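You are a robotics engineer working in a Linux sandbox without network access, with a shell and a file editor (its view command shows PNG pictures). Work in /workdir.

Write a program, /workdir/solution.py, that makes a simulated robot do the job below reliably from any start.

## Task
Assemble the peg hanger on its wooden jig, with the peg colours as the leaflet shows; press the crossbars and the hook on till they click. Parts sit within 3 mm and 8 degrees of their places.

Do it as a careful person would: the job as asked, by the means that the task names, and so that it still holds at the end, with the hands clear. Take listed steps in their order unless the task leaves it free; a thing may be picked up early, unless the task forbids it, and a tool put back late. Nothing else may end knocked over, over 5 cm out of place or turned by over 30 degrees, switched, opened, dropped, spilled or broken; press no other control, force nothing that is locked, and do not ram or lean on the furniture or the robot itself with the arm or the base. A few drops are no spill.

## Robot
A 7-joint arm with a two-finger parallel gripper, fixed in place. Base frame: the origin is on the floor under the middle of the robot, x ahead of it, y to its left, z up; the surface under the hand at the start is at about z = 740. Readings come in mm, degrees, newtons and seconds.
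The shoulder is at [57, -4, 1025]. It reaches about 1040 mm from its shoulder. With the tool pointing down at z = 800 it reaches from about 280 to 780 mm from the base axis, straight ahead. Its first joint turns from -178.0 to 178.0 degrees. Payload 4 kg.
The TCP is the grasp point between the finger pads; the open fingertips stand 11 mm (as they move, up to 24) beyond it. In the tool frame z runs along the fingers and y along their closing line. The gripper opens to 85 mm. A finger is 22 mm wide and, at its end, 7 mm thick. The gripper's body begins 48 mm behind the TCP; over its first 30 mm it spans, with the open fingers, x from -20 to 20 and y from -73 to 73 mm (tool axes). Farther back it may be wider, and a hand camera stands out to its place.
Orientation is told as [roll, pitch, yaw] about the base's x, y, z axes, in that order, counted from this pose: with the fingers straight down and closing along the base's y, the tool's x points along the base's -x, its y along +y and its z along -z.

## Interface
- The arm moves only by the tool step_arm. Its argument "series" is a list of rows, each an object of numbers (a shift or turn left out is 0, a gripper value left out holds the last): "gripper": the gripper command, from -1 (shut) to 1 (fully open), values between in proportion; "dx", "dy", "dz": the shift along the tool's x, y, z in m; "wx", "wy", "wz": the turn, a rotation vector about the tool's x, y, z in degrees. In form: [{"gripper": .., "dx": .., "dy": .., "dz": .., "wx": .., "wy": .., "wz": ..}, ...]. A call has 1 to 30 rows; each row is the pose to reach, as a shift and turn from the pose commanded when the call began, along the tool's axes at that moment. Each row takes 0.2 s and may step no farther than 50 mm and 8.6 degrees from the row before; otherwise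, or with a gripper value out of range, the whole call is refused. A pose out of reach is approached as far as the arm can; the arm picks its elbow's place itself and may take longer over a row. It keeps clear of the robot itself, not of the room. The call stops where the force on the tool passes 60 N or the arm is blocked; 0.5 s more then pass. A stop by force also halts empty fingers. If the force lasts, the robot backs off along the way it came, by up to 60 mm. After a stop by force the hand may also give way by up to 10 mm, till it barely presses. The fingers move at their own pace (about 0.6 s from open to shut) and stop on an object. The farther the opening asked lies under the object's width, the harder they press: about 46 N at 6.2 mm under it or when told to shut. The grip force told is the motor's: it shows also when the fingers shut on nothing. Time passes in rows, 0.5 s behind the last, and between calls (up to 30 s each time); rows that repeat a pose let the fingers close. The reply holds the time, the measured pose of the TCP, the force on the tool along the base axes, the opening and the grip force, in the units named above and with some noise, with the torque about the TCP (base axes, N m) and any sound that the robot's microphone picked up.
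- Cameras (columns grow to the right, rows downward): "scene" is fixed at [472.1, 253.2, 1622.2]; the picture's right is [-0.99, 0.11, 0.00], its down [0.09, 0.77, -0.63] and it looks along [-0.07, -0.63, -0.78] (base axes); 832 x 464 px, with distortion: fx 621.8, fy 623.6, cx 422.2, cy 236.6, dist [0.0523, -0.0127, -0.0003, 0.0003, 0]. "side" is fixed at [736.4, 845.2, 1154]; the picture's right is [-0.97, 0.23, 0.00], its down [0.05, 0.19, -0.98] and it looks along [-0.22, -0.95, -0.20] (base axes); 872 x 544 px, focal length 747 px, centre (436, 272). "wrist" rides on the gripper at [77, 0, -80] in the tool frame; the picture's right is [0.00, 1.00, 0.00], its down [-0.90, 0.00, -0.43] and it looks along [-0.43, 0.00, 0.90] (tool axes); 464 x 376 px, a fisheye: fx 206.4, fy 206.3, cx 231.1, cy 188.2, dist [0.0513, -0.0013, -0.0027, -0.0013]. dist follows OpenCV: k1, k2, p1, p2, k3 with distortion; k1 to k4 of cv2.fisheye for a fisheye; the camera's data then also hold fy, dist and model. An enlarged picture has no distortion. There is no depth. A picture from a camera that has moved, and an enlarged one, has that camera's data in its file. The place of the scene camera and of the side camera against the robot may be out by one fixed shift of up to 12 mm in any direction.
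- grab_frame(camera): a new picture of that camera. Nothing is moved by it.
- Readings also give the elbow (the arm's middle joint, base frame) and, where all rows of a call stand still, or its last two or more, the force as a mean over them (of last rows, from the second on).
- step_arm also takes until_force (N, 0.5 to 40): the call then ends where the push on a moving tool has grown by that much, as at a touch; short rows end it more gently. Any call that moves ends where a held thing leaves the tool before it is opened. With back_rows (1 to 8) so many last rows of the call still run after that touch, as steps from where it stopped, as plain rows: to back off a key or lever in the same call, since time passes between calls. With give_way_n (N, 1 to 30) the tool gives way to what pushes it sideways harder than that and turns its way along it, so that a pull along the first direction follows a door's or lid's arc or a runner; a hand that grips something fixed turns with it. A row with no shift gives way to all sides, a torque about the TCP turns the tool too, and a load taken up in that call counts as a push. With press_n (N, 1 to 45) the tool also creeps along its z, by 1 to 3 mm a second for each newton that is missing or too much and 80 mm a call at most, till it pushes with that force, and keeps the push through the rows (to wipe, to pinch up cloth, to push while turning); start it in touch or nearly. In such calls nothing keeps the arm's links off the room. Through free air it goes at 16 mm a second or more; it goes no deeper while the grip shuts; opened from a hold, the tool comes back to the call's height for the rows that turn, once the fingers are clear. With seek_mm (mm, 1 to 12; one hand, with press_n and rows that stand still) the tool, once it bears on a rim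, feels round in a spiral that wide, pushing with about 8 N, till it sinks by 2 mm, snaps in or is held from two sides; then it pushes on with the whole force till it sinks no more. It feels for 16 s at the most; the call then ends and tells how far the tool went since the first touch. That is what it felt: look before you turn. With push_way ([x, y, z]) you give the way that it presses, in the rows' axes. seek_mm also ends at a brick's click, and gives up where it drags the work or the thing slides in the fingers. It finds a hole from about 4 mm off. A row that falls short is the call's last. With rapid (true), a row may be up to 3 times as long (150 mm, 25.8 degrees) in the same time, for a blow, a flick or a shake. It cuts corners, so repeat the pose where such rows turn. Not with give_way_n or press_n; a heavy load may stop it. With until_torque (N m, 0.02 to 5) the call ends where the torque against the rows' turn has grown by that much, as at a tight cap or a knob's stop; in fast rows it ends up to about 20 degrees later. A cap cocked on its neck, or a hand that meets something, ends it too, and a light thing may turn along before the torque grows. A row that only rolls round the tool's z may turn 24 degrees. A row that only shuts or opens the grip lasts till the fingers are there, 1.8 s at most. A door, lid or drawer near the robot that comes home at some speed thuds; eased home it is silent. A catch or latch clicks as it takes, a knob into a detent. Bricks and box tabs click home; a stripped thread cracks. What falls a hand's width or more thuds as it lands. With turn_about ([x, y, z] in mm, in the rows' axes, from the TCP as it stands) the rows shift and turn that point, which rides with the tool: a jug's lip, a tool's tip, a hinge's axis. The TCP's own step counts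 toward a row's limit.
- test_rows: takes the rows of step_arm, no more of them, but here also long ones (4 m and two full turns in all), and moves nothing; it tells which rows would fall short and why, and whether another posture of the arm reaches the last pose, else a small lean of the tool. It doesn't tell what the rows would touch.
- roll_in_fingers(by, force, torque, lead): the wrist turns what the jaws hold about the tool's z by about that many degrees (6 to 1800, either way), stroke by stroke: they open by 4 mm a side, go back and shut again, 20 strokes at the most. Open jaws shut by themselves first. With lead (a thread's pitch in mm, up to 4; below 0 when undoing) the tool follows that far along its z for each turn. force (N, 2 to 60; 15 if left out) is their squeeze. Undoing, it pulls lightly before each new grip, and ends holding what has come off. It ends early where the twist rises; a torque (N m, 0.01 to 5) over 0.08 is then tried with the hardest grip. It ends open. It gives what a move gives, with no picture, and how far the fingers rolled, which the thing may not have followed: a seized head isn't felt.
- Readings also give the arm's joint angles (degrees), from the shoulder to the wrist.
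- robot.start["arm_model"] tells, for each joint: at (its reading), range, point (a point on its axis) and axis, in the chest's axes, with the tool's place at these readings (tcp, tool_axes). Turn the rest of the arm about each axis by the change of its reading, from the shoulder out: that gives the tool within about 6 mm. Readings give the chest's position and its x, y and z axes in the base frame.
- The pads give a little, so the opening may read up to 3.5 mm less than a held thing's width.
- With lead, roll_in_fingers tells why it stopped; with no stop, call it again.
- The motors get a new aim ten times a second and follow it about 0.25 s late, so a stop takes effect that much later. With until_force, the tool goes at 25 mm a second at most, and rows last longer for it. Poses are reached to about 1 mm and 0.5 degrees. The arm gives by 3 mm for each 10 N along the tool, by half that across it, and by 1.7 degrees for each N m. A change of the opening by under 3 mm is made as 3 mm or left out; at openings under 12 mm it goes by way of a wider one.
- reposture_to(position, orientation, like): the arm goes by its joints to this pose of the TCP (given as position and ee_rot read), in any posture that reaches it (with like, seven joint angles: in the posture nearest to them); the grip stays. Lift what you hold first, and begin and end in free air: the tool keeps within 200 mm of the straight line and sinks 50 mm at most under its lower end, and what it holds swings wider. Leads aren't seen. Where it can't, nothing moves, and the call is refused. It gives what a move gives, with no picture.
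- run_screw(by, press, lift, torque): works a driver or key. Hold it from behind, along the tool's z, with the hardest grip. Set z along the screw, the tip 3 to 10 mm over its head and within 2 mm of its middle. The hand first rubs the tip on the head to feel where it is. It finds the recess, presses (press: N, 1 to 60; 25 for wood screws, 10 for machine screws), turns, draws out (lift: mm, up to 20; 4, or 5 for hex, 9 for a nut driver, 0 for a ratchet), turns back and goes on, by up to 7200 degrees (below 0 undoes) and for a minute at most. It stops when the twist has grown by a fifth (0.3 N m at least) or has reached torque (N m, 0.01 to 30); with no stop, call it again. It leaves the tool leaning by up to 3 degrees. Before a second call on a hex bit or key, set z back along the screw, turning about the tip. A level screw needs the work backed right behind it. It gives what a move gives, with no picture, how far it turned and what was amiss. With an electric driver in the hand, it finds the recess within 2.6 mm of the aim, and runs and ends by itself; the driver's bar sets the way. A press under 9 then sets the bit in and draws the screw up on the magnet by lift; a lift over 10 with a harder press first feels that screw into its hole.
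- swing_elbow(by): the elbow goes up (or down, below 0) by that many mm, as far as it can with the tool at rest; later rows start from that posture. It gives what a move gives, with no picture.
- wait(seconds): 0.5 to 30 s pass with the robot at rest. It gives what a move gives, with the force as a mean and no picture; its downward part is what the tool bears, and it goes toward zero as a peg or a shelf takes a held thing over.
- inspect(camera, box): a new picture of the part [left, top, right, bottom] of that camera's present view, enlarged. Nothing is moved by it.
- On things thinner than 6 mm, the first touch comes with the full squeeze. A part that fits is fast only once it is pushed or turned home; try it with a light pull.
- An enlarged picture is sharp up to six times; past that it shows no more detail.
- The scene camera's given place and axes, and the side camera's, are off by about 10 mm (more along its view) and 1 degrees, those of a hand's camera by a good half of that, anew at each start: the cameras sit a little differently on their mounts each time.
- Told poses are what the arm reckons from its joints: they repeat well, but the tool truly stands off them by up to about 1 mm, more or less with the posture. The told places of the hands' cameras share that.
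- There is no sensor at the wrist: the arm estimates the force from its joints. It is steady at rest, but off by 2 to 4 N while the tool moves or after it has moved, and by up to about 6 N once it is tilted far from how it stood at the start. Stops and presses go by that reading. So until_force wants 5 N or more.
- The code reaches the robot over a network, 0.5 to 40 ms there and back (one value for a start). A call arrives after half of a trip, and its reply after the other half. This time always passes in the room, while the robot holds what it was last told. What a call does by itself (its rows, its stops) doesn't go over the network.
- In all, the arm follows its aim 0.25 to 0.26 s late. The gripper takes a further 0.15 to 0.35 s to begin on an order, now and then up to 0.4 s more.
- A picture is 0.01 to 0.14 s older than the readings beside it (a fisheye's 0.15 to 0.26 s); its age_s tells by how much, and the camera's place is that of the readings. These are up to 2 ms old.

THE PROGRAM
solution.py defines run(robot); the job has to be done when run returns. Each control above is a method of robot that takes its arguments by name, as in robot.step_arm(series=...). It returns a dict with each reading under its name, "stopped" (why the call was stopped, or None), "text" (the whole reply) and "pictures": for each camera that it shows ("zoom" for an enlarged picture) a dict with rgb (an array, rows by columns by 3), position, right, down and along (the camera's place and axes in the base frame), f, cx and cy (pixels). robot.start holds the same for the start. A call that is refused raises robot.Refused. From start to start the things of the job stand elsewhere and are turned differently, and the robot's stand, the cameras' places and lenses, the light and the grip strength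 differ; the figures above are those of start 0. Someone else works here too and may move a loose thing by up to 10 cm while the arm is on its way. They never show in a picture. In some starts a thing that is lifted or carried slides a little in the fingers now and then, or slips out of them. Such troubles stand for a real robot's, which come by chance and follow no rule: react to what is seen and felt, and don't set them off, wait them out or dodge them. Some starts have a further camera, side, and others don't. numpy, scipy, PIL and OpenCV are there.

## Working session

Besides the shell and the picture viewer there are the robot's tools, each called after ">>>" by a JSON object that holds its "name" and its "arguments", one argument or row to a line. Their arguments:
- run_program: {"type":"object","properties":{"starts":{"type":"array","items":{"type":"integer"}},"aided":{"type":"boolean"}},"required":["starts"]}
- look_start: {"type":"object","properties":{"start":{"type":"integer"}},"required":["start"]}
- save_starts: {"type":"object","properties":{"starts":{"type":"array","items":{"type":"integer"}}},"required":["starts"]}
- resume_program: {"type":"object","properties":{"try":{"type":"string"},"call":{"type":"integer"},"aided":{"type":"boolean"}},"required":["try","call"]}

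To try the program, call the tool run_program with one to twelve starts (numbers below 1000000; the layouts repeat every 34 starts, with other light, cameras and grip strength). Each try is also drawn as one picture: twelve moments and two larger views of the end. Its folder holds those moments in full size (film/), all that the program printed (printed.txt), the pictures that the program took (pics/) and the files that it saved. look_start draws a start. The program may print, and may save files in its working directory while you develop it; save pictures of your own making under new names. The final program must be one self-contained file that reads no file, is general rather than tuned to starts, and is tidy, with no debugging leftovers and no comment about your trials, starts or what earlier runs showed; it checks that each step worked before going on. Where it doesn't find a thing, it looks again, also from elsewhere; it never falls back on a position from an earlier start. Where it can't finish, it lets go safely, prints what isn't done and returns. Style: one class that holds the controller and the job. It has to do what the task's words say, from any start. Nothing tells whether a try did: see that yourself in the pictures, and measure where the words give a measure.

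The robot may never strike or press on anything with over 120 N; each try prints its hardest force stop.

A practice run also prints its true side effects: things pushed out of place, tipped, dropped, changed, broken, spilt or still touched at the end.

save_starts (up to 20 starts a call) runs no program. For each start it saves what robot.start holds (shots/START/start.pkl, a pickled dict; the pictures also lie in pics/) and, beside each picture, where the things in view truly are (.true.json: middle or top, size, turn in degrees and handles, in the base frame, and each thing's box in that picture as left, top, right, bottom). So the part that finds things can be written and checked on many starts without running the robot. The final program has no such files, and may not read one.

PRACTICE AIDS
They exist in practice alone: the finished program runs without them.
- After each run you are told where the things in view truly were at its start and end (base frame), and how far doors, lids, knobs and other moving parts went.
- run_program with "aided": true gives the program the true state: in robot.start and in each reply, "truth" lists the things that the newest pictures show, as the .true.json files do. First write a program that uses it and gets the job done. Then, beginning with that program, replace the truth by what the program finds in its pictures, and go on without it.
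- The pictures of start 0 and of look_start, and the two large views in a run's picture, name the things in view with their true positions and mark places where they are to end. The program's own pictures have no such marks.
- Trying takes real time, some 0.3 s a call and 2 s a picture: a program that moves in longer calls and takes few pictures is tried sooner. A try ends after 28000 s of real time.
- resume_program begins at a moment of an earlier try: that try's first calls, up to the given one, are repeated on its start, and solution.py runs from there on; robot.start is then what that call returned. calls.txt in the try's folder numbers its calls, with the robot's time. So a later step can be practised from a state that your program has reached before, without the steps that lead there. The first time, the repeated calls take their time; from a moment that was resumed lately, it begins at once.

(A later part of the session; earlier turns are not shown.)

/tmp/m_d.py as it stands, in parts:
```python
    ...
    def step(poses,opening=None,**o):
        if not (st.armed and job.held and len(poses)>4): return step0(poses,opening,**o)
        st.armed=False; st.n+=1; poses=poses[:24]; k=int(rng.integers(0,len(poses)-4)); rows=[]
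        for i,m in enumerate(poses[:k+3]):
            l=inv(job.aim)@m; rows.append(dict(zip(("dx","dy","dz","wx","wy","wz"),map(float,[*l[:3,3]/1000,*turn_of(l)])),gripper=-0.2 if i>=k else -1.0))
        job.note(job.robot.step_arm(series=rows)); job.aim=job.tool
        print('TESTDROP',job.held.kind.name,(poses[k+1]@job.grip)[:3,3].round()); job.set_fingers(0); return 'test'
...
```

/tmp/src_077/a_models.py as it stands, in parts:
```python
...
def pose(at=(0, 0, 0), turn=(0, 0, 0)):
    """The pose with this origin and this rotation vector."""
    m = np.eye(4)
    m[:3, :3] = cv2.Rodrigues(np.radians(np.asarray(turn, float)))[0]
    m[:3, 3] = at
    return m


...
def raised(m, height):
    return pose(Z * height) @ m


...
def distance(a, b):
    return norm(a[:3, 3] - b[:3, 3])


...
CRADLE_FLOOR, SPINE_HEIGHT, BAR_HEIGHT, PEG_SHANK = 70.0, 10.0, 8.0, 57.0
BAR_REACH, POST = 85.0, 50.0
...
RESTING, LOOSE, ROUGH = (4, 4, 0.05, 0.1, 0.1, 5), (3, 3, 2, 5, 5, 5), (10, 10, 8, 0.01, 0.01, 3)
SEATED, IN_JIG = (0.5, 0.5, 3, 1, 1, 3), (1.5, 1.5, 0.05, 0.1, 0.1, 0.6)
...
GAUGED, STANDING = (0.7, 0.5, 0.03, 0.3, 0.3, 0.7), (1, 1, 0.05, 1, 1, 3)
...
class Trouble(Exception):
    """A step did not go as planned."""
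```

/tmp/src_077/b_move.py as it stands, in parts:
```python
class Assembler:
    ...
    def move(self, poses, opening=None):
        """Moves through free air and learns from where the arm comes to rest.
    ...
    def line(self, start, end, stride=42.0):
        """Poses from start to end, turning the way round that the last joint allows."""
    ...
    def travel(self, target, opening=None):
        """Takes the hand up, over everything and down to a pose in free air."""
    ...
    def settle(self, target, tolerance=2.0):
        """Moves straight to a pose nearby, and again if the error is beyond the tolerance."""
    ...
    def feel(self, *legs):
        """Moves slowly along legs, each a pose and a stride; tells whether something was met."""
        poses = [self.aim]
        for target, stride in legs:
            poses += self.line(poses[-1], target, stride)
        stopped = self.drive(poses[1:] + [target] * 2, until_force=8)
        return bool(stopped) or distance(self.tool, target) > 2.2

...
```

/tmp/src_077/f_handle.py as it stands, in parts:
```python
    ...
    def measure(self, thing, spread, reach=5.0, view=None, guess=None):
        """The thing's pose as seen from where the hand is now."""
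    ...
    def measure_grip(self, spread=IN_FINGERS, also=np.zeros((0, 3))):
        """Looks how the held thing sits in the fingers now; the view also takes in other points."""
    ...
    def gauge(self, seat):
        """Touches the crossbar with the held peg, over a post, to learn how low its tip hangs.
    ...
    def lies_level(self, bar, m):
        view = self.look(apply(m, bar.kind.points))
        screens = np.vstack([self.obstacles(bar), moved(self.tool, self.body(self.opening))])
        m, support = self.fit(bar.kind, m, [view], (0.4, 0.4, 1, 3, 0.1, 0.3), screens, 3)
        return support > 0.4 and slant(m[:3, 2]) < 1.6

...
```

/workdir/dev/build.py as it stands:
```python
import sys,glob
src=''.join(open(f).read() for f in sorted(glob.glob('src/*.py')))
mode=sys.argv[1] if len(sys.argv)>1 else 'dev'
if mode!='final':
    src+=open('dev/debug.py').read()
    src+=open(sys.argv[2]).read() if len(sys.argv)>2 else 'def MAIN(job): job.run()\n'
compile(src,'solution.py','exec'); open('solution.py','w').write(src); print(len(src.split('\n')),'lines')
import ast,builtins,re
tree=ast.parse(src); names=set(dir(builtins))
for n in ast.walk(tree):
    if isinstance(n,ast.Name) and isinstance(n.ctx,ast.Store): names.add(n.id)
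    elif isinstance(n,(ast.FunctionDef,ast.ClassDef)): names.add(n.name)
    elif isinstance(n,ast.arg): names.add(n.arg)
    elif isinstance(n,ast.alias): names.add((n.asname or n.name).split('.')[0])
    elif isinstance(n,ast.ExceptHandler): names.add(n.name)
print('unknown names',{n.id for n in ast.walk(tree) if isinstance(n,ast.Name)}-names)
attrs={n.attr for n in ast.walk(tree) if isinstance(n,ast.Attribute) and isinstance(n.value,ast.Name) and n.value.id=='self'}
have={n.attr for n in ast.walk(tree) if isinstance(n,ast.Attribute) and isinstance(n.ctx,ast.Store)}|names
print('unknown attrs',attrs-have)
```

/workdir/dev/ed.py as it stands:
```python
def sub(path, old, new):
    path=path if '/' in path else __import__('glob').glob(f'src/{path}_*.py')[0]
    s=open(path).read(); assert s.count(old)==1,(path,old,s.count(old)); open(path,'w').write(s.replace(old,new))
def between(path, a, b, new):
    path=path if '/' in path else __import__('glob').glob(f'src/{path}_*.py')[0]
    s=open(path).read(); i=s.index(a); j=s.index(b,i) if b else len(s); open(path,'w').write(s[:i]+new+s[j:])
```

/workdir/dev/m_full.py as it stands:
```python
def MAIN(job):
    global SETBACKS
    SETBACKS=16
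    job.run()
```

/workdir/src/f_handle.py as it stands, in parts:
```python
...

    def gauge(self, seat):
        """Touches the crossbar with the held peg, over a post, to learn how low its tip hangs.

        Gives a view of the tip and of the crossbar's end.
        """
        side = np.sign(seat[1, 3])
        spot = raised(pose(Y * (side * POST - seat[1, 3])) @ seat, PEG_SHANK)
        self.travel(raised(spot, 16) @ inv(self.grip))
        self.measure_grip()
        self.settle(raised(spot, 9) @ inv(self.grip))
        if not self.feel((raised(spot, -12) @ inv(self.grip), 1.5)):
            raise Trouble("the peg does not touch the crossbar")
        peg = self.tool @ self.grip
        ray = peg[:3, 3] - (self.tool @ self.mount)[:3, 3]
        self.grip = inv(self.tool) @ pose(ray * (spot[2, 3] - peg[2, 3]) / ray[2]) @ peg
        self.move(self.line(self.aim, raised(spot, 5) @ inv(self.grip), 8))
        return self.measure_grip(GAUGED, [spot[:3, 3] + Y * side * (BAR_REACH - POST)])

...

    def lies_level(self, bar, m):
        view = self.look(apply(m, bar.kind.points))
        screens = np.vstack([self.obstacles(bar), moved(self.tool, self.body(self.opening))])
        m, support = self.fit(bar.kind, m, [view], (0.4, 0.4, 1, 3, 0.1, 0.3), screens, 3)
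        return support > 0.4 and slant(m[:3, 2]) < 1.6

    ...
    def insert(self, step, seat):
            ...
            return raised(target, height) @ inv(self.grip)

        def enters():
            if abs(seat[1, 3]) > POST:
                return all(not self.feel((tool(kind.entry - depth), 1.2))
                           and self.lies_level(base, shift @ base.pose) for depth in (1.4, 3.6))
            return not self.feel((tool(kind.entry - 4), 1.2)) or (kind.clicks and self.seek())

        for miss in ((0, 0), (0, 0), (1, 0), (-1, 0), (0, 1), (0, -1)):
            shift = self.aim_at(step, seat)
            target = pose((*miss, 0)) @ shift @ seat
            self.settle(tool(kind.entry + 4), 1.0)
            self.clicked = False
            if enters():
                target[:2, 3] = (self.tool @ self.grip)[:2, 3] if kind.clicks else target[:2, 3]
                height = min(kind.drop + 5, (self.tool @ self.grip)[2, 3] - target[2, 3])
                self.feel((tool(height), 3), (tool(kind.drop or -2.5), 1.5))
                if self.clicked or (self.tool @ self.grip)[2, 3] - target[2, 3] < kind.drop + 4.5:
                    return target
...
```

```bash
cd /workdir && cat src/c_see.py src/d_survey.py
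```

```text
    # ------------------------------------------------------------------------------ seeing

    def view_of(self, picture, on_hand=True):
        """A picture with its camera; a hand picture keeps the pose of the tool instead."""
        camera = inv(self.origin) @ frame(picture["position"], picture["down"], picture["along"])
        view = SimpleNamespace(rgb=picture["rgb"] * self.balance, f=picture["f"], maps={},
                               centre=np.array([picture["cx"], picture["cy"]]), camera=camera,
                               tool=None, opening=self.opening)
        if on_hand:
            view.tool = camera @ inv(MOUNT)
            view.tool[:3, 3] = self.tool[:3, 3]
        return view

    def camera_of(self, view):
        return view.camera if view.tool is None else view.tool @ self.mount

    @staticmethod
    def pixels(view, seen):
        """Where points given in the camera's frame fall in the picture."""
        return seen[..., :2] / np.maximum(seen[..., 2:], 1) * view.f + view.centre

    @staticmethod
    def coloured(view, colour):
        if colour not in view.maps:
            view.maps[colour] = colour_map(view.rgb, colour)
        return view.maps[colour]

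    def look(self, points, margin=8.0):
        """An enlarged hand picture that takes in these points and a margin round them."""
        lens = self.robot.start["pictures"]["wrist"]
        height, width = lens["rgb"].shape[:2]
        points = (np.asarray(points)[:, None] + CORNERS * margin).reshape(-1, 3)
        seen = apply(inv(self.tool @ self.mount), points)
        off_axis = np.maximum(norm(seen[:, :2], axis=1), 1e-6)
        theta = np.minimum(np.arctan2(off_axis, seen[:, 2]), np.radians(50))
        spots = seen[:, :2] * (lens["f"] * theta * (1 + lens["dist"][0] * theta ** 2)
                               / off_axis)[:, None] + (lens["cx"], lens["cy"])
        middle, half = (spots.min(0) + spots.max(0)) / 2, np.maximum(np.ptp(spots, axis=0) / 2, 30)
        box = np.clip([*(middle - half), *(middle + half)], 0, [width, height] * 2)
        reply = self.robot.inspect(camera="wrist", box=[int(v) for v in box])
        return self.view_of(reply["pictures"]["zoom"])

    def outline(self, kind, m, view, screens):
        """Points on the thing's visible outline, their pixels and their outward directions."""
        camera = self.camera_of(view)
        to_camera = inv(camera) @ m
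        pieces = []
        for solid in kind.solids:
            points, seen = solid.points, apply(to_camera, solid.points)
            if seen[:, 2].min() < 20:
                continue
            spots = self.pixels(view, seen)
            order = cv2.convexHull(spots.astype(np.float32), returnPoints=False)[:, 0]
            sides = np.roll(spots[order], -1, 0) - spots[order]
            lengths = norm(sides, axis=1) + 1e-9
            outward = sides[:, ::-1] * (1, -1) / lengths[:, None]
            marks = np.arange(1.0, lengths.sum(), max(4.0, lengths.sum() / 400))
            side = np.searchsorted(np.cumsum(lengths), marks)
            if kind.top_edges_only:
                axis = abs(m[2, :3]).argmax()
                on_top = (points[order, axis] - solid.place[axis, 3]) * m[2, axis] > 0
                wanted = (on_top & np.roll(on_top, -1))[side]
                marks, side = marks[wanted], side[wanted]
            share = ((marks - np.cumsum(lengths)[side]) / lengths[side] + 1)[:, None]
            samples = points[order][side] * (1 - share) + points[np.roll(order, -1)][side] * share
            pieces.append((samples, outward[side], outward, (outward * spots[order]).sum(1)))
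        if not pieces:
            return np.zeros((0, 3)), np.zeros((0, 2)), np.zeros((0, 2))
        points, normals = (np.vstack([piece[k] for piece in pieces]) for k in (0, 1))
        spots = self.pixels(view, apply(to_camera, points))
        outer = np.all([((spots + 2 * normals) @ outward.T - offsets).max(1) > 0
                        for _, _, outward, offsets in pieces], axis=0)
        rims = apply(to_camera, kind.rims)
        near = (np.diff(norm(rims, axis=2))[:, 0] > 0.04) & (abs(m[2, 1]) < 0.7)
        ways = np.diff(self.pixels(view, rims[near]), axis=1)[:, 0]
        points = np.vstack([points[outer], kind.rims[near, 0]])
        normals = np.vstack([normals[outer], ways / norm(ways, axis=1, keepdims=True)])
        spots = self.pixels(view, apply(to_camera, points))
        keep = ((spots > 4) & (spots < np.array(view.rgb.shape[1::-1]) - 5)).all(1)
        if view.tool is not None:
            screens = np.vstack([screens, moved(view.tool, finger_boxes(view.opening))])
            _, y, z = apply(inv(view.tool) @ m, points).T  # Between the fingers it is too dark.
            keep &= (abs(y) > view.opening / 2 + 4) | (z > tip_reach(view.opening) - 10)
        screens = np.vstack([screens, moved(m, kind.boxes[len(kind.solids):])])
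        eye, places = camera[:3, 3], apply(m, points)
        keep &= (1 - free_share(eye, places, screens)) * norm(places - eye, axis=1) < 2.5
        if kind is CROSSBAR:  # White doesn't show in front of the leaflet.
            leaflet = grown(self.fixtures["leaflet"][:1], 6)
            keep &= free_share(eye, eye + 5 * (places - eye), leaflet) == 1
        return points[keep], spots[keep], normals[keep]

    def edges(self, view, colour, spots, normals, reach):
        """Looks across an outline for the edge where the colour ends; gives offset and success."""
        steps = np.arange(-reach - 4, reach + 4.1, 0.5, dtype=np.float32)
        across = spots[:, None] + normals[:, None] * steps[:, None]
        along = (normals[:, ::-1] * (1, -1))[:, None]

        def profile(image):
            return sum(cv2.remap(image, (across + k * along).astype(np.float32), None,
                                 cv2.INTER_LINEAR, borderMode=cv2.BORDER_REPLICATE)
                       for k in (-1.5, 0, 1.5)) / 3

        slope = 2 * norm(gaussian_filter1d(profile(view.rgb), 1.6, axis=1, order=1), axis=2)
        share = profile(self.coloured(view, colour))
        drop = share[:, 2:-14] - share[:, 14:-2]
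        before, peak, after = slope[:, 7:-9], slope[:, 8:-8], slope[:, 9:-7]
        is_edge = (peak >= before) & (peak > after) & (peak > 3) & (drop > 0.15)
        merit = is_edge * np.sqrt(peak) * drop * (1 - 0.5 * abs(steps[8:-8]) / reach)
        best = np.arange(len(spots)), merit.argmax(1)
        bend = np.minimum(before[best] - 2 * peak[best] + after[best], -1e-6)
        return steps[8:-8][best[1]] + (before[best] - after[best]) / (4 * bend), merit[best] > 0

    def fit(self, kind, guess, views, spread, screens, reach=5.0, axes=np.eye(4), calibrate=False):
        """Fits the thing's outline to the views; gives its pose and how well they bear it out.

        That support is the share of the outline that lies on edges, in the weakest direction.
        spread tells how far the guess may be off, in shifts and turns along the given axes.
        With calibrate, the camera's place on the hand is fitted too.
        """
        local, mount = inv(axes) @ guess, self.mount
        pivot = apply(local, kind.middle)
        spread = np.array([*spread, 0.3] + [6, 6, 6, 0.7, 0.7, 0.7] * calibrate, float)

        def place(x):
            if calibrate:
                self.mount = mount @ pose(x[7:10], x[10:])
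            return axes @ nudged(local, x, pivot)

        def misses(x, found):
            m = place(x)
            return np.concatenate([
                ((self.pixels(view, apply(inv(self.camera_of(view)) @ m, points)) - targets)
                 * normals).sum(1) + x[6] for view, points, targets, normals, _ in found])

        x, support = np.zeros(len(spread)), 0.0
        for span in np.geomspace(reach, 0.6, 3 + int(np.log2(reach))):
            m, found, total = place(x), [], 2 * np.eye(2)
            for view in views:
                points, spots, normals = self.outline(kind, m, view, screens)
                if len(points) < 8:
                    continue
                scale = view.f / np.median(apply(inv(self.camera_of(view)) @ m, points)[:, 2])
                offsets, good = self.edges(view, kind.colour, spots, normals,
                                           int(max(3, span * scale)))
                targets = spots + normals * offsets[:, None]
                found.append((view, points[good], targets[good], normals[good],
                              np.full(good.sum(), max(scale, 2.5))))
                total += normals.T @ normals
            if sum(len(entry[1]) for entry in found) < 15:
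                return place(np.zeros(len(spread))), 0.0
            scales = np.concatenate([entry[4] for entry in found])
            for width in (span / 2, span / 4, span / 4):
                miss = misses(x, found)
                slopes = np.column_stack([(misses(x + 0.01 * step, found) - miss) / 0.01
                                          for step in np.eye(len(x))])
                weights = 1 / (1 + (miss / scales / width) ** 2) / (0.4 * scales) ** 2
                x -= np.linalg.solve((slopes.T * weights) @ slopes + np.diag(spread ** -2),
                                     (slopes.T * weights) @ miss + x / spread ** 2)
            borne = np.vstack([entry[3] for entry in found])[abs(misses(x, found)) < 0.5 * scales]
            support = np.linalg.eigvals(inv(total) @ (borne.T @ borne + 1.3 * np.eye(2))).real.min()
        return place(x), support

    def screen(self, views, screens, decoys=NO_BOXES):
        """Notes for each pixel the height below which the screens hide what lies there.

        Pixels that show a decoy, which has the colour that is sought, tell nothing at all.
        """
        for view in views:
            camera, size = self.camera_of(view), view.rgb.shape[1::-1]
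            columns, rows = np.meshgrid(*(np.linspace(1, n - 2, n // 3) for n in size))
            rays = np.dstack([(np.dstack([columns, rows]) - view.centre) / view.f, rows * 0 + 1])
            eye, ends = camera[:3, 3], apply(camera, 3000 * rays.reshape(-1, 3))
            hand = NO_BOXES if view.tool is None else moved(view.tool, self.body(view.opening))
            shares = free_share(eye, ends, grown(np.vstack([screens, hand]), 1.5))
            heights = np.where(shares < 1, eye[2] + shares * (ends[:, 2] - eye[2]), -100)
            heights[free_share(eye, ends, grown(decoys, 1.5)) < 1] = 1000
            view.floor = cv2.resize(np.float32(heights.reshape(rows.shape)), size,
                                    interpolation=cv2.INTER_NEAREST)

    def evidence(self, views, colour, area):
        """For each cell of an area, the share of the views reaching it that show that colour."""
        votes, voters = np.zeros((2, *area.size[::-1]), np.float32)
        for view in views:
            lens = np.array([[view.f, 0, view.centre[0]], [0, view.f, view.centre[1]], [0, 0, 1]])
            cells = lens @ (inv(self.camera_of(view)) @ area.origin)[:3] * (*area.step, 1)
            for level in range(area.size[2]):
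                clear = np.float32(view.floor < area.origin[2, 3] + level * area.step[2] + 4)
                plane = np.column_stack([cells[:, :2], cells[:, 3] + level * cells[:, 2]])
                for layer, total in ((self.coloured(view, colour) * clear, votes), (clear, voters)):
                    total[level] += cv2.warpPerspective(
                        layer, plane, tuple(area.size[:2]),
                        flags=cv2.INTER_LINEAR | cv2.WARP_INVERSE_MAP)
        return votes / np.maximum(voters, min(len(views), 1.6))

    @staticmethod
    def best_match(kind, volume, area, turns):
        """The pose at which the thing's colour pattern fits the evidence best, and its score.

        turns lists orientations, each with a handicap; lying on the table earns a small bonus.
        """
        cells = np.argwhere(volume > 0.55)[:, ::-1]
        cells = cells[::max(1, len(cells) // 30000)]
        limit = np.array(area.size) - 1

        def sample(spots):
            inside = np.clip(spots, 0, limit)
            return volume[inside[..., 2], inside[..., 1], inside[..., 0]]

        best = -1.0, None
        for turn, handicap in turns:
            on, off = (np.rint(apply(turn, points - kind.on[0]) / area.step).astype(int)
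                       for points in (kind.on, kind.off))
            left = cells[sample(cells + on[1]) > 0.3]
            left = left[sample(left + on[-1]) > 0.2]
            if not len(left):
                continue
            scores = (sample(left[:, None] + on).mean(1) - 0.7 * sample(left[:, None] + off).mean(1)
                      - handicap)
            foot = left[:, 2] * area.step[2] + apply(turn, kind.points - kind.on[0])[:, 2].min()
            scores -= 0.06 * (foot > 9) + 0.03 * np.maximum(-foot - 4, 0)
            k = scores.argmax()
            if scores[k] > best[0]:
                best = scores[k], area.origin @ pose(left[k] * area.step) @ turn @ pose(-kind.on[0])
        return best

    @staticmethod
    def turns_of(kind, leans=(0,)):
        """The orientations in which to search for a thing; its other rests look much the same."""
        long_axis = np.eye(3)[np.ptp(kind.points, axis=0).argmax()]
        turns = []
        for rest in kind.rests[:3 if kind.small else 1]:
            hinge = unit(np.cross(apply(rest, long_axis), Z))
            for lean in leans if hinge.any() else (0,):
                turns += [(pose(turn=Z * yaw) @ pose(turn=hinge * lean) @ rest, 0.08 * (lean != 0))
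                          for yaw in range(0, 360, 5)]
        return turns

    # ------------------------------------------------------------------------------ surveying

    def look_from(self, eye, heading, lean, points=None):
        """Takes the camera to a place and looks at the points, or else at all that lies below."""
        for less in range(0, 30, 5):
            tool = pose(turn=Z * heading) @ TOOL_DOWN @ pose(turn=Y * (lean - less))
            tool[:3, 3] = eye - apply(tool, MOUNT[:3, 3])
            if self.posture(tool).bend > 28 and self.posture(tool).twist < 100:
                break
        tool, walls = self.drawn_in(tool), self.fixtures.get("walls", NO_BOXES)
        while gap(moved(tool, self.body(85)), walls) < 20:
            tool = pose(10 * unit((Y * 100 - tool[:3, 3]) * (1, 1, 0))) @ tool
        self.travel(tool, None if self.held else 85)
        if points is None:
            points = (self.tool @ MOUNT)[:3, 3] * (1, 1, 0) + grid((-190, 190), (-190, 190), [0])
        return self.look(points)

    def move_frame(self, m):
        self.origin, self.tool, self.aim = self.origin @ m, inv(m) @ self.tool, inv(m) @ self.aim

    def spot_jig(self, view, area):
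        """Moves the frame to the jig if the view shows it."""
        view.rgb = view.rgb * white_balance(view.rgb)
        self.screen([view], NO_BOXES)
        volume = self.evidence([view], "wood", area)
        score, m = self.best_match(JIG, volume, area, self.turns_of(JIG))
        if score < 0.45:
            return False
        m[2, 3] = 0
        if (apply(inv(self.origin), self.shoulder) - m[:3, 3]) @ m[:3, 1] < 0:
            m = m @ pose(turn=Z * 180)
        self.move_frame(m)
        return True

    def measure_jig(self):
        """Looks at the jig from close by and calibrates the hand camera on it."""
        self.fixtures["leaflet"] = boxes([block(300, (-20, 0), (0, 320))], pose(Y * -70, X * 30))
        if self.awkward() or not self.reaches(self.tool):
            self.straighten(HOME)
        view = self.look_from((0, 60, 380), 90, 15, grid((-200, 200), (-140, 140), [0]))
        self.balance = self.balance * white_balance(view.rgb)
        if not self.spot_jig(view, space((-250, -200, 8), (250, 200, 8), (2.5, 2.5, 5))):
            return False
        self.fixtures["jig"] = JIG_BOXES
        views = [self.look_from(*stance, JIG.points) for stance in (
            ((180, 10, 320), 90, 15), ((0, 10, 310), 90, 15), ((-180, 10, 320), 90, 15),
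            ((-15, 20, 240), 0, 25), ((-95, 20, 225), 0, -12), ((0, -30, 235), 90, 0),
            ((95, 20, 225), 180, -12), ((15, 20, 240), 180, 25))]
        results = []
        for nearer in (0, 18, -18):  # The camera's place is least sure along its view.
            self.mount = MOUNT @ pose(Z * nearer)
            m, support = self.fit(JIG, np.eye(4), views, ROUGH, NO_BOXES, 30, calibrate=True)
            results.append((support, m, self.mount))
        support, m, self.mount = max(results, key=lambda result: result[0])
        self.move_frame(m)
        return support > 0.6

    def find_jig(self):
        """Finds the jig in the scene camera's picture, or else by looking round with the hand."""
        around = space((-300, -950, 8), (950, 950, 8), (5, 5, 5))
        for bearing in (None, -45, 0, 45, -90, 90):
            self.move_frame(inv(self.origin) @ pose(Z * TABLE_HEIGHT))
            self.fixtures, self.things, self.rack, self.mount = {}, [], None, MOUNT
            if bearing is None:
                view = self.view_of(self.robot.start["pictures"]["scene"], on_hand=False)
            else:
                tool = pose(turn=Z * bearing) @ LOOKOUT
                self.straighten(tool)
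                view = self.look(apply(tool, grid((-300, 100), (-350, 350), [350])))
            if self.spot_jig(view, around) and self.measure_jig():
                return
        raise Trouble("the jig is not to be seen")

    def overview(self, shift=(0, 0, 0)):
        """Pictures that together show the whole table."""
        return [self.look_from(np.add(eye, shift), 90, 25) for eye in (
            (330, 60, 330), (380, -130, 330), (200, -70, 330), (130, 70, 330), (-40, -70, 330),
            (-110, 70, 330), (-200, -120, 330), (-310, -140, 330), (-300, 60, 330))]

    def find_table(self, views):
        """Measures the table top; walls stand along its far side and its right end."""
        area = space((-520, -400, 0), (640, 260, 0), (4, 4, 4))
        top = self.evidence(views, "brown", area)[0] > 0.5
        columns, rows = (np.flatnonzero(top.mean(axis) > 0.16) for axis in (0, 1))
        if min(len(columns), len(rows)) < 60:
            raise Trouble("the table cannot be made out")
        self.table = apply(area.origin, [(4 * columns[k], 4 * rows[k], 0) for k in (0, -1)])[:, :2]
        x, y = self.table[0]
        self.fixtures["walls"] = boxes([block((x - 100, x), 1500, (0, 900)),
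                                        block(1500, (y - 100, y), (0, 900))])

    def find_leaflet(self, views):
        area = space((-420, -260, 4), (420, -40, 4), (3, 3, 4))
        turns = [(pose(turn=Z * yaw) @ LEAFLET.rests[0], 0) for yaw in range(-20, 21)]
        score, m = self.best_match(LEAFLET, self.evidence(views, "white", area), area, turns)
        if score < 0.4:
            raise Trouble("the leaflet is not to be seen")
        m[2, 3] = 0
        self.leaflet = self.fit(LEAFLET, m, views, (10, 6, 0.01, 1, 0.01, 2), JIG_BOXES, 12)[0]
        stand = self.leaflet @ pose(turn=X * -30)
        self.fixtures["leaflet"] = np.vstack([
            boxes([block(212, (-30, 1), (0, 308))], self.leaflet),
            boxes([block(212, (-190, -30), (0, 40)), block(212, (-190, -90), (0, 150))], stand)])

    def read_leaflet(self):
        """The peg colours of the leaflet's view from above, by crossbar and by hole."""
        places = list(itertools.product(BAR_PLACES, PEG_PLACES))
        marks = apply(self.leaflet, [PANEL_MIDDLE + PANEL_SCALE * np.array([x, 0, -y])
                                     for x, y in places])
        for shift in ((0, 0, 0), (60, 20, 20), (-60, 20, 20)):
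            view = self.look_from(marks.mean(0) + (0, 90, 200) + shift, 90, 35, marks)
            maps = [cv2.blur(self.coloured(view, colour), (5, 5)) for colour in PEGS]
            to_camera, readings = inv(self.camera_of(view)), []
            for offset in grid(range(-12, 13), [0], range(-8, 9)):
                spots = self.pixels(view, apply(to_camera, marks + self.leaflet[:3, :3] @ offset))
                columns, rows = np.clip(spots, 0, np.array(maps[0].shape[::-1]) - 1).astype(int).T
                readings.append(np.array([image[rows, columns] for image in maps]))
            reading = max(readings, key=lambda shares: shares.max(0).sum())
            if reading.max(0).min() > 0.3 and (np.bincount(reading.argmax(0)) == 4).all():
                return dict(zip(places, (list(PEGS.values())[k] for k in reading.argmax(0))))
        raise Trouble("the leaflet cannot be read")

    def find_rack(self, views):
        area = space((*self.table[0], 70), (*self.table[1], 70))
        self.screen(views, self.fixtures["leaflet"])
        volume = self.evidence(views, "pegs", area)
        turns = [(pose(turn=Z * yaw), 0) for yaw in range(-90, 90, 2)]
        score, m = self.best_match(RACK, volume, area, turns)
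        if score < 0.5:
            raise Trouble("the rack is not to be seen")
        self.rack = self.fit(RACK, m, views, RESTING, JIG_BOXES)[0]
        self.fixtures["rack"] = moved(self.rack, RACK_BOXES)

    def missing(self, kind):
        parts = [part for thing in self.things for part in (thing, *thing.kind.riders)]
        return PARTS[kind.name][1] - sum(part.kind.name == kind.name for part in parts)

    def forget(self, thing):
        self.things = [other for other in self.things if other is not thing]

    def floor_under(self, point):
        plates = [(JIG_BOXES[6], 8), (self.fixtures["rack"][0], 6)]
        return max([0] + [height for box, height in plates
                          if (abs(box[2:4] @ (point - box[0])) < box[1, :2]).all()])

    def identify(self, kind, guess, views):
        """Measures a thing from a rough pose; gives it with the support that the views lend it."""
        screens = self.obstacles()
        m, support = max((self.fit(kind, guess @ variant, views, LOOSE, screens)
                          for variant in kind.variants), key=lambda result: result[1])
        flat = rested(kind, m, self.floor_under(apply(m, kind.middle)))
        if norm(apply(flat, kind.on) - apply(m, kind.on), axis=1).max() < 5:
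            flat, flat_support = self.fit(kind, flat, views, RESTING, screens, 3)
            if flat_support > 0.7 * support:
                return new_thing(kind, flat, RESTING), support
        return new_thing(kind, m, LOOSE), support

    def close_ups(self, point):
        """Enlarged pictures of a place from three sides; what is held stays over the table."""
        eyes = point * (1, 1, 0) + [(-90, -30, 310), (90, -30, 310), (0, 130, 290)]
        eyes[:, 1] = np.clip(eyes[:, 1], -130, self.table[1, 1] - 200 if self.held else 220)
        return [self.look_from(eye, 90, 25, point + CORNERS * 60) for eye in eyes]

    def search(self, kind, views, wary=True):
        """Adds the missing things of a kind; where the views leave doubt, it looks closer.

        A wary search shuns the leaflet and known things of the same colour; the next one looks
        on top of them.
        """
        area = space((*self.table[0], 3), (*self.table[1] + (170, 50), 111 if wary else 171))
        leaflet, colour = self.fixtures["leaflet"][:1], kind.colour
        scenery = [leaflet if wary else NO_BOXES]
        if kind is CROSSBAR:
            colour = colour if wary else "grey"
            floor = boxes([block(1500, (self.table[1, 1], 1500), (-20, -10))])
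            scenery = [leaflet, floor, self.fixtures["walls"]]
        doubted, guesses, ruled_out = [], [], NO_BOXES
        for _ in range(self.missing(kind) + 8):
            if not self.missing(kind):
                return
            alike = [moved(thing.pose, thing.kind.boxes) for thing in self.things
                     if thing is not self.held
                     and (thing.kind.colour == kind.colour or thing.kind.riders)]
            self.screen(views, self.obstacles(), np.vstack(scenery + alike * wary))
            volume = self.evidence(views, colour, area)
            volume *= np.pad(plan_view(ruled_out, area)[1:-1, 1:-1] == 0, 1)
            for leans in ((0,), LEANS):
                score, m = self.best_match(kind, volume, area, self.turns_of(kind, leans))
                if score > 0.75:
                    break
            if score < 0.3:
                break
            thing, support = max((self.identify(kind, guess, views) for guess in guesses + [m]),
                                 key=lambda result: result[1])
            own, point, guesses = boxes(kind.solids, thing.pose), middle_of(thing), []
            found = (support > 0.4 and abs(gap(own, np.vstack([self.obstacles(), TABLE]))) < 9
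                     and all(gap(own, other) > -4 for other in alike))
            unsure = (thing.spread is LOOSE or kind.drop) if found else wary and score > 0.6
            if unsure and len(doubted) < 4 and all(norm(point - p) > 50 for p in doubted):
                doubted.append(point)
                views, guesses = views + self.close_ups(point), [thing.pose]
            elif found:
                self.things.append(thing)
            else:
                ruled_out = np.vstack([ruled_out, grown(own, 5)])
        if wary and not kind.drop:
            self.search(kind, views, wary=False)

    def find_parts(self, views):
        """Finds all parts that are neither on the hanger nor in the hand."""
        self.things = [thing for thing in self.things
                       if thing.seated or thing is self.held or thing is self.hanger]
        for socket in SOCKETS:
            m = self.rack @ pose(socket)
            support, peg = max(((self.fit(peg, m, views, STANDING, self.obstacles(), 2)[1], peg)
                                for peg in PEGS.values()), key=lambda result: result[0])
            if support > 0.4 and self.missing(peg):
                self.things.append(new_thing(peg, m, RESTING))
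        for kind, _ in PARTS.values():
            self.search(kind, views)

    def survey(self):
        """Looks over the whole table, from other places too if something is not found."""
        for shift in ((0, 0, 0), (45, 35, -30), (-50, -30, -15)):
            views = self.overview(shift)
            self.screen(views, NO_BOXES)
            try:
                if self.rack is None:
                    self.find_table(views)
                self.find_leaflet(views)
                if self.rack is None:
                    self.find_rack(views)
            except Trouble as trouble:
                print(trouble)
                continue
            self.find_parts(views)
            if not any(self.missing(kind) for kind, _ in PARTS.values()):
                return
        if self.rack is None:
            raise Trouble("the workplace cannot be made out")
```

```bash
cd /workdir && cat dev/debug.py; cat dev/ed.py; cat dev/ev.sh; ls runs/079_start503; cat runs/079_start503/printed.txt; head -70 runs/079_start503/calls.txt | cut -c1-200
```

```text
# ================================================================ development only
import sys, pickle, time, os, traceback
np.set_printoptions(suppress=True, linewidth=200, precision=2, formatter={'float_kind': lambda v: f'{v:.1f}'.replace('.0', '').replace('-0 ', '0 '), 'int_kind': str})
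class Rec:
    def __init__(s, r):
        s.r, s.start, s.Refused, s.f, s.n, s.np = r, r.start, r.Refused, open('rec.pkl', 'wb'), 0, 0
        if 'wrist' not in r.start.get('pictures', {}): s.start = dict(r.start, pictures=r.grab_frame(camera='wrist')['pictures'])
        s.save('start', {}, s.start)
    def save(s, name, kw, o):
        o = dict(o)
        if 'pictures' in o: o['pictures'] = {k: dict(p, rgb=cv2.imencode('.png', p['rgb'])[1]) for k, p in o['pictures'].items()}
        pickle.dump((name, kw, o), s.f); s.f.flush()
    def __getattr__(s, name):
        def call(**kw):
            o = getattr(s.r, name)(**kw); s.n += 1; s.save(name, kw, o); return o
        return call
def fmt(m): return f'{np.round(m[:3,3],1)}{np.round(turn_of(m),1)}'
def tfmt(m): return f'{np.round(m[:3,3],1)} psi {angle(Y,m[:3,1],Z):.0f} lean {slant(m[:3,2],-Z):.0f}'
NAMED = {'RESTING': RESTING, 'LOOSE': LOOSE, **{k.name: k for k in [JIG, RACK, LEAFLET] + [p[0] for p in PARTS.values()]}}
class Pk(pickle.Pickler):
    def persistent_id(s, o): return next((n for n, v in NAMED.items() if v is o), None)
class Unpk(pickle.Unpickler):
    def persistent_load(s, n): return NAMED[n]
def restore(job, blob):
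    import base64, io, zlib
    vars(job).update(Unpk(io.BytesIO(zlib.decompress(base64.b64decode(blob)))).load()); job.note(job.robot.start)
def carry_on(job, survey=False):
    """runs the rest of the job from a restored state"""
    steps = job.steps or job.all_steps
    if survey: job.steps = steps; return job.run()
    job.steps = []; job.find_jig = lambda: None; job.read_leaflet = lambda: None; job.steps_for = lambda c: steps
    def first(): del job.survey
    job.survey = first; job.run()
class Dev(Assembler):
    nfit = 0; save_fits = True
    def log(s, *a): print(f'#{s.robot.n}', *a, file=LOG, flush=True)
    def drive(s, poses, opening=None, **o):
        r = super().drive(poses, opening, **o); t = s.text
        extra = [l for l in t.split('\n') if l.split(':')[0] not in ('clock','position','ee_rot','wrist_force','wrist_torque','opening','finger_force','joint angles','elbow','chest position','chest axes','mean force',"joints allow a turn about the tool's z of")]
        s.log(f' step{len(poses)}', ('' if opening is None else f'g{opening:.0f}') + ('uf' if o else ''), tfmt(s.tool), 'err', np.round(s.tool[:3,3]-poses[-1][:3,3],1), round(norm(turn_of(inv(s.tool)@poses[-1])),1), 'F', np.round(s.last['wrist_force']).astype(int), 'op', s.opening, (r or '')[:45], extra or '')
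        return r
    def pick(s, thing, plan):
        s.log('PICK', thing.kind.name, fmt(thing.pose), 'site', plan.site.at.round(), 'w', plan.site.width, 'side', plan.side, 'tilt', plan.tilt, plan.skew, plan.lean, 'cost', round(plan.cost), '->', fmt(getattr(plan, 'target', np.eye(4)))); super().pick(thing, plan)
    def insert(s, step, seat):
        s.log('INSERT', step.kind.name); t = super().insert(step, seat); s.log('  in at', fmt(inv(t) @ s.tool @ s.grip)); return t
    def snap(s, tag):
        state = {k: v for k, v in vars(s).items() if k not in ('robot', 'last', 'text') and not callable(v)}
        with open(f'snap{s.robot.n}.pkl', 'wb') as f: Pk(f).dump(state)
    def assemble(s):
        try: return super().assemble()
        except Exception: print(' < '.join(f'{f.name}:{f.lineno}' for f in traceback.extract_tb(sys.exc_info()[2])[::-1])); raise
    def do(s, step):
        step.tries -= 1; s.snap('do'); step.tries += 1; super().do(step)
    def press_home(s, *a): s.log('PRESS_HOME'); super().press_home(*a)
    def straighten(s, *a): s.log('STRAIGHTEN', np.round(s.joints)); super().straighten(*a)
    def put_back(s, *a): s.log('PUT_BACK'); super().put_back(*a)
    def join(s, *a): s.log('JOIN'); super().join(*a)
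    def shove(s, thing, a, b, p):
        s.log('SHOVE', thing.kind.name, 'rake' if s.held else 'fingers', middle_of(thing).round(), thing.pose[:3,2].round(1), tfmt(a), (b-a)[:3,3].round(), '->', p.round()); t = super().shove(thing, a, b, p); s.log('  SHOVED to', middle_of(t).round(), t.pose[:3,2].round(1)); return t
    def move_aside(s, *a, **k): s.snap("aside"); super().move_aside(*a, **k)
    def review(s, *a): s.log('REVIEW'); s.snap('review'); super().review(*a)
    def set_down(s, *a): s.log('SET_DOWN'); super().set_down(*a)
    def survey(s, *a):
        s.log('SURVEY'); super().survey(*a)
        if not os.path.exists('world.pkl'): pickle.dump((s.table, s.leaflet, s.rack, s.fixtures, [(t.kind.name, t.pose) for t in s.things], s.origin, s.mount, s.shoulder), open('world.pkl', 'wb'))
        for t in s.things:
            if not t.seated and ('peg' not in t.kind.name or abs(t.pose[2,2]) < 0.99): s.log('  found', t.kind.name, fmt(t.pose))
    def note(s, reply):
        s.text = reply['text']; s.last = reply; return super().note(reply)
    def fit(s, kind, guess, views, spread, screens, reach=5.0, axes=np.eye(4), calibrate=False):
        m, sup = super().fit(kind, guess, views, spread, screens, reach, axes, calibrate)
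        s.nfit += 1
        if spread is SLID: return m, sup
        if len(views) == 1:
            v = views[0]
            with open('fits.pkl', 'ab') as f: pickle.dump((s.nfit, kind.name, guess, dict(vars(v), maps={}, rgb=cv2.imencode('.png', (v.rgb / s.balance).round().astype(np.uint8))[1]), s.balance, spread, screens, reach, axes, s.mount), f)
        s.log(f' fit{s.nfit} {kind.name} v{len(views)} sup {sup:.2f}', fmt(inv(axes) @ m), 'd', np.round(apply(inv(axes) @ m, kind.middle) - apply(inv(axes) @ guess, kind.middle), 1), np.round(turn_of(inv(axes) @ m @ inv(guess) @ axes), 1))
        if s.save_fits and len(views) <= 2:
            v = views[-1]; im = v.rgb[:, :, ::-1].clip(0, 255).astype(np.uint8).copy(); p, sp, n = s.outline(kind, m, v, screens)
            if len(sp):
                o, g = s.edges(v, kind.colour, sp, n, 3)
                for (x, y), gg in zip(sp, g & (abs(o) < 1.5)): cv2.circle(im, (int(round(x)), int(round(y))), 0 if gg else 1, (0, 255, 0) if gg else (255, 0, 255), -1)
            cv2.imwrite(f'{OUT}fit{s.nfit}.jpg', im)
        return m, sup
OUT = ''
_print = print
def print(*a, **k):
    _print(*a, **k)
    if not k: _print('PRINT', *a, file=LOG, flush=True)
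def run(robot):
    global LOG
    LOG = open('log.txt', 'w'); job = Dev(Rec(robot)); t = time.process_time()
    try: MAIN(job)
    except Exception: print(' < '.join(f'{f.name}:{f.lineno}' for f in traceback.extract_tb(sys.exc_info()[2])[:1:-1]), repr(sys.exc_info()[1]))
    print('calls', job.robot.n, 'cpu', round(time.process_time() - t), 'clock', job.last['clock'])
def sub(path, old, new):
    path=path if '/' in path else __import__('glob').glob(f'src/{path}_*.py')[0]
    s=open(path).read(); assert s.count(old)==1,(path,old,s.count(old)); open(path,'w').write(s.replace(old,new))
def between(path, a, b, new):
    path=path if '/' in path else __import__('glob').glob(f'src/{path}_*.py')[0]
    s=open(path).read(); i=s.index(a); j=s.index(b,i) if b else len(s); open(path,'w').write(s[:i]+new+s[j:])
#!/bin/bash
# events of a run
grep -E "PRINT|SHOVE|JOIN|PUT_BACK|found|PICK|STRAIGHTEN" runs/$1*/log.txt | sed 's/ site / /; s/ side / s/; s/ tilt / t/; s/ cost / c/' | grep -vE "PICK (red|yellow|blue) peg \[[^]]* 6\]\[-?0 -?0 " | cut -c1-${2:-150}
calls.txt
film
film.png
pics
printed.txt
solution.py
the fingers have missed the hook
the fingers have missed the hook
the arm was stopped on its way (stopped in row 5: the held thing left the tool; the commanded pose is now the measured one)
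there is no way to take the hook
there is no way to take the hook
there is no way to take the hook
there is no way to take the hook
there is no way to take the hook
there is no way to take the hook
there is no way to take the hook
Not done: hook
1 5.5 s step_arm
2 6.2 s step_arm
3 6.2 s inspect
4 8.4 s step_arm
5 8.4 s inspect
6 10.6 s step_arm
7 10.6 s inspect
8 12.8 s step_arm
9 12.8 s inspect
10 17.5 s step_arm
11 17.5 s inspect
12 19.9 s step_arm
13 19.9 s inspect
14 24.1 s step_arm
15 24.1 s inspect
16 28.2 s step_arm
17 28.2 s inspect
18 30.6 s step_arm
19 30.6 s inspect
20 36.8 s step_arm
21 36.9 s inspect
22 39.0 s step_arm
23 39.0 s inspect
24 41.0 s step_arm
25 41.0 s inspect
26 42.9 s step_arm
27 42.9 s inspect
28 45.3 s step_arm
29 45.3 s inspect
30 47.3 s step_arm
31 47.3 s inspect
32 49.7 s step_arm
33 49.7 s inspect
34 51.4 s step_arm
35 51.4 s inspect
36 53.7 s step_arm
37 53.7 s inspect
38 66.0 s step_arm
39 66.0 s inspect
40 100.4 s step_arm
41 100.4 s inspect
42 101.6 s step_arm
43 105.5 s step_arm
44 107.2 s step_arm
45 108.7 s step_arm
46 111.0 s step_arm
47 115.4 s step_arm
48 115.4 s inspect
49 117.5 s step_arm
50 117.5 s inspect
51 119.5 s step_arm
52 119.5 s inspect
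53 121.5 s step_arm
54 121.5 s inspect
55 123.9 s step_arm
56 123.9 s inspect
57 125.9 s step_arm
58 125.9 s inspect
59 128.0 s step_arm
60 128.0 s inspect
61 129.8 s step_arm
62 129.8 s inspect
63 132.1 s step_arm
64 132.1 s inspect
65 166.4 s step_arm
66 166.4 s inspect
67 167.6 s step_arm
68 171.5 s step_arm
69 172.7 s step_arm
70 174.2 s step_arm
```

```bash
cd /workdir && python - <<'E'
exec(open('dev/ed.py').read())
between('f','    def gauge(self, seat):','    def lies_level(', '''    def gauge(self, spot):
        """Touches a spot with the held peg to learn how low its tip hangs."""
        self.settle(raised(spot, 9) @ inv(self.grip))
        if not self.feel((raised(spot, -12) @ inv(self.grip), 1.5)):
            raise Trouble("the peg does not touch the crossbar")
        peg = self.tool @ self.grip
        ray = peg[:3, 3] - (self.tool @ self.mount)[:3, 3]
        self.grip = inv(self.tool) @ pose(ray * (spot[2, 3] - peg[2, 3]) / ray[2]) @ peg

    def sight_peg(self, seat, in_doubt):
        """Gives a view of the held peg's tip close over the crossbar, and of the crossbar's end.

        A picture tells poorly how far off the tip is, so a peg that may have slid in the fingers
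        is gauged on the crossbar first, where a post bears it.
        """
        side, taken = np.sign(seat[1, 3]), self.grip
        spot = raised(pose(Y * (side * POST - seat[1, 3])) @ seat, PEG_SHANK)
        self.travel(raised(spot, 16) @ inv(self.grip))
        self.measure_grip()
        if in_doubt or distance(self.grip, taken) > 1.6:
            self.gauge(spot)
        else:
            self.grip = taken
        self.move(self.line(self.aim, raised(spot, 5) @ inv(self.grip), 8))
        return self.measure_grip(GAUGED, [spot[:3, 3] + Y * side * (BAR_REACH - POST)])

    def aim_at(self, step, seat, again):
        """Measures the held thing and what it is to go on; gives how far that has shifted."""
        base, view = step.on.thing, None
        if step.kind.drop:
            view = self.sight_peg(seat, again or self.held.spread is not RESTING)
        else:
            self.travel(raised(seat, step.kind.entry + 16) @ inv(self.grip))
            self.measure_grip()
        return self.measure(base, IN_JIG, 3, view) @ inv(base.pose)

''')
sub('f','''        for miss in ((0, 0), (0, 0), (1, 0), (-1, 0), (0, 1), (0, -1)):
            shift = self.aim_at(step, seat)
''','''        for again, miss in enumerate(((0, 0), (0, 0), (1, 0), (-1, 0), (0, 1), (0, -1))):
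            shift = self.aim_at(step, seat, again)
''')
E
cat /tmp/g.py | head -60; python dev/build.py dev dev/m_full.py
```

```text
import sys,glob,re,numpy as np
np.set_printoptions(suppress=True,linewidth=220,precision=1)
def vec(s): return np.array(s.split(),float)
rows=[]
for r in sorted(glob.glob('runs/0[5-7]*')):
    try: L=open(r+'/log.txt').read().split('\n')
    except: continue
    out=[]
    for k,l in enumerate(L):
        if 'PICK' in l: pk=l
        if 'INSERT' in l and 'peg' in l:
            seg=L[k+1:k+10]; f=[x for x in seg if ' fit' in x and 'peg v1' in x]; t=[x for x in seg if ' uf ' in x]
            if len(f)<2 or not t or 'changed' not in t[0] and 'chan' not in t[0]: continue
            a,b=[re.search(r'sup (\S+) \[(.*?)\]\[(.*?)\] d \[(.*?)\] \[(.*?)\]',x) for x in f[:2]]
            p=re.search(r'peg \[(.*?)\]\[(.*?)\] site \[(.*?)\] w (\S+) side (\S+) tilt (\S+)',pk)
            tz=vec(re.search(r'uf \[(.*?)\]',t[0])[1])
            dz=vec(b[2])[2]-vec(a[2])[2]
            rows.append((r[5:],dz,vec(a[4]),vec(a[5]),vec(p[1])[2],p[6],tz,float(a[1]),vec(b[2])[0]-vec(a[2])[0],p[4]))
import pickle; pickle.dump(rows,open('/tmp/g.pkl','wb'))
last=None
for r in sorted({x[0] for x in rows})[-60:]:
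    R=[x for x in rows if x[0]==r]
    print(r,' '.join(f'{x[1]:.1f}'+(f'({x[2][2]:.1f})' if abs(x[2][2])>0.6 else '')+('*' if x[4]<5 else '')+('t' if x[5]!='0' else '') for x in R))
print()
R=[x for x in rows if x[0]>='056']
e=np.array([x[1]+x[2][2] for x in R]); print(len(e),'median',np.median(e),'pct',np.percentile(e,[0.5,2,16,50,84,98,99.5]))
for name,sel in (('rack',lambda x:x[4]>5),('table',lambda x:x[4]<5),('tilt',lambda x:x[5]!='0'),('w16',lambda x:x[9]!='12')):
    v=np.array([x[1]+x[2][2] for x in R if sel(x)]); print(name,len(v),np.percentile(v,[0,2,16,50,84,98,100]) if len(v) else '')
runs=sorted({x[0] for x in R}); print('run medians',np.round([np.median([x[1]+x[2][2] for x in R if x[0]==r]) for r in runs],1))
print('outliers')
for x,v in zip(R,e):
    if abs(v-0.1)>0.9: print(x[0],round(v,1),'d',x[2],x[3],'sup',x[7],'tilt',x[5],'z0',x[4],'x2',round(x[8],1),x[6])
D=np.array([[*x[2],*x[3]] for x,v in zip(R,e) if abs(v-0.1)<=0.9]); print(np.percentile(D,[0,1,16,50,84,99,100],axis=0))
print('TIP')
k=33*np.pi/180
T=np.array([[x[2][0]+x[3][1]*k,x[2][1]-x[3][0]*k,x[2][2]] for x in R]); n=np.linalg.norm(T,axis=1)
for th in (1.2,1.4,1.6,1.8,2.0): print(th,(n>th).mean().round(3),'missed',sorted(np.round(e[(n<=th)&(abs(e-0.1)>0.9)],1).tolist()))
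2028 lines
unknown names set()
unknown attrs set()
```

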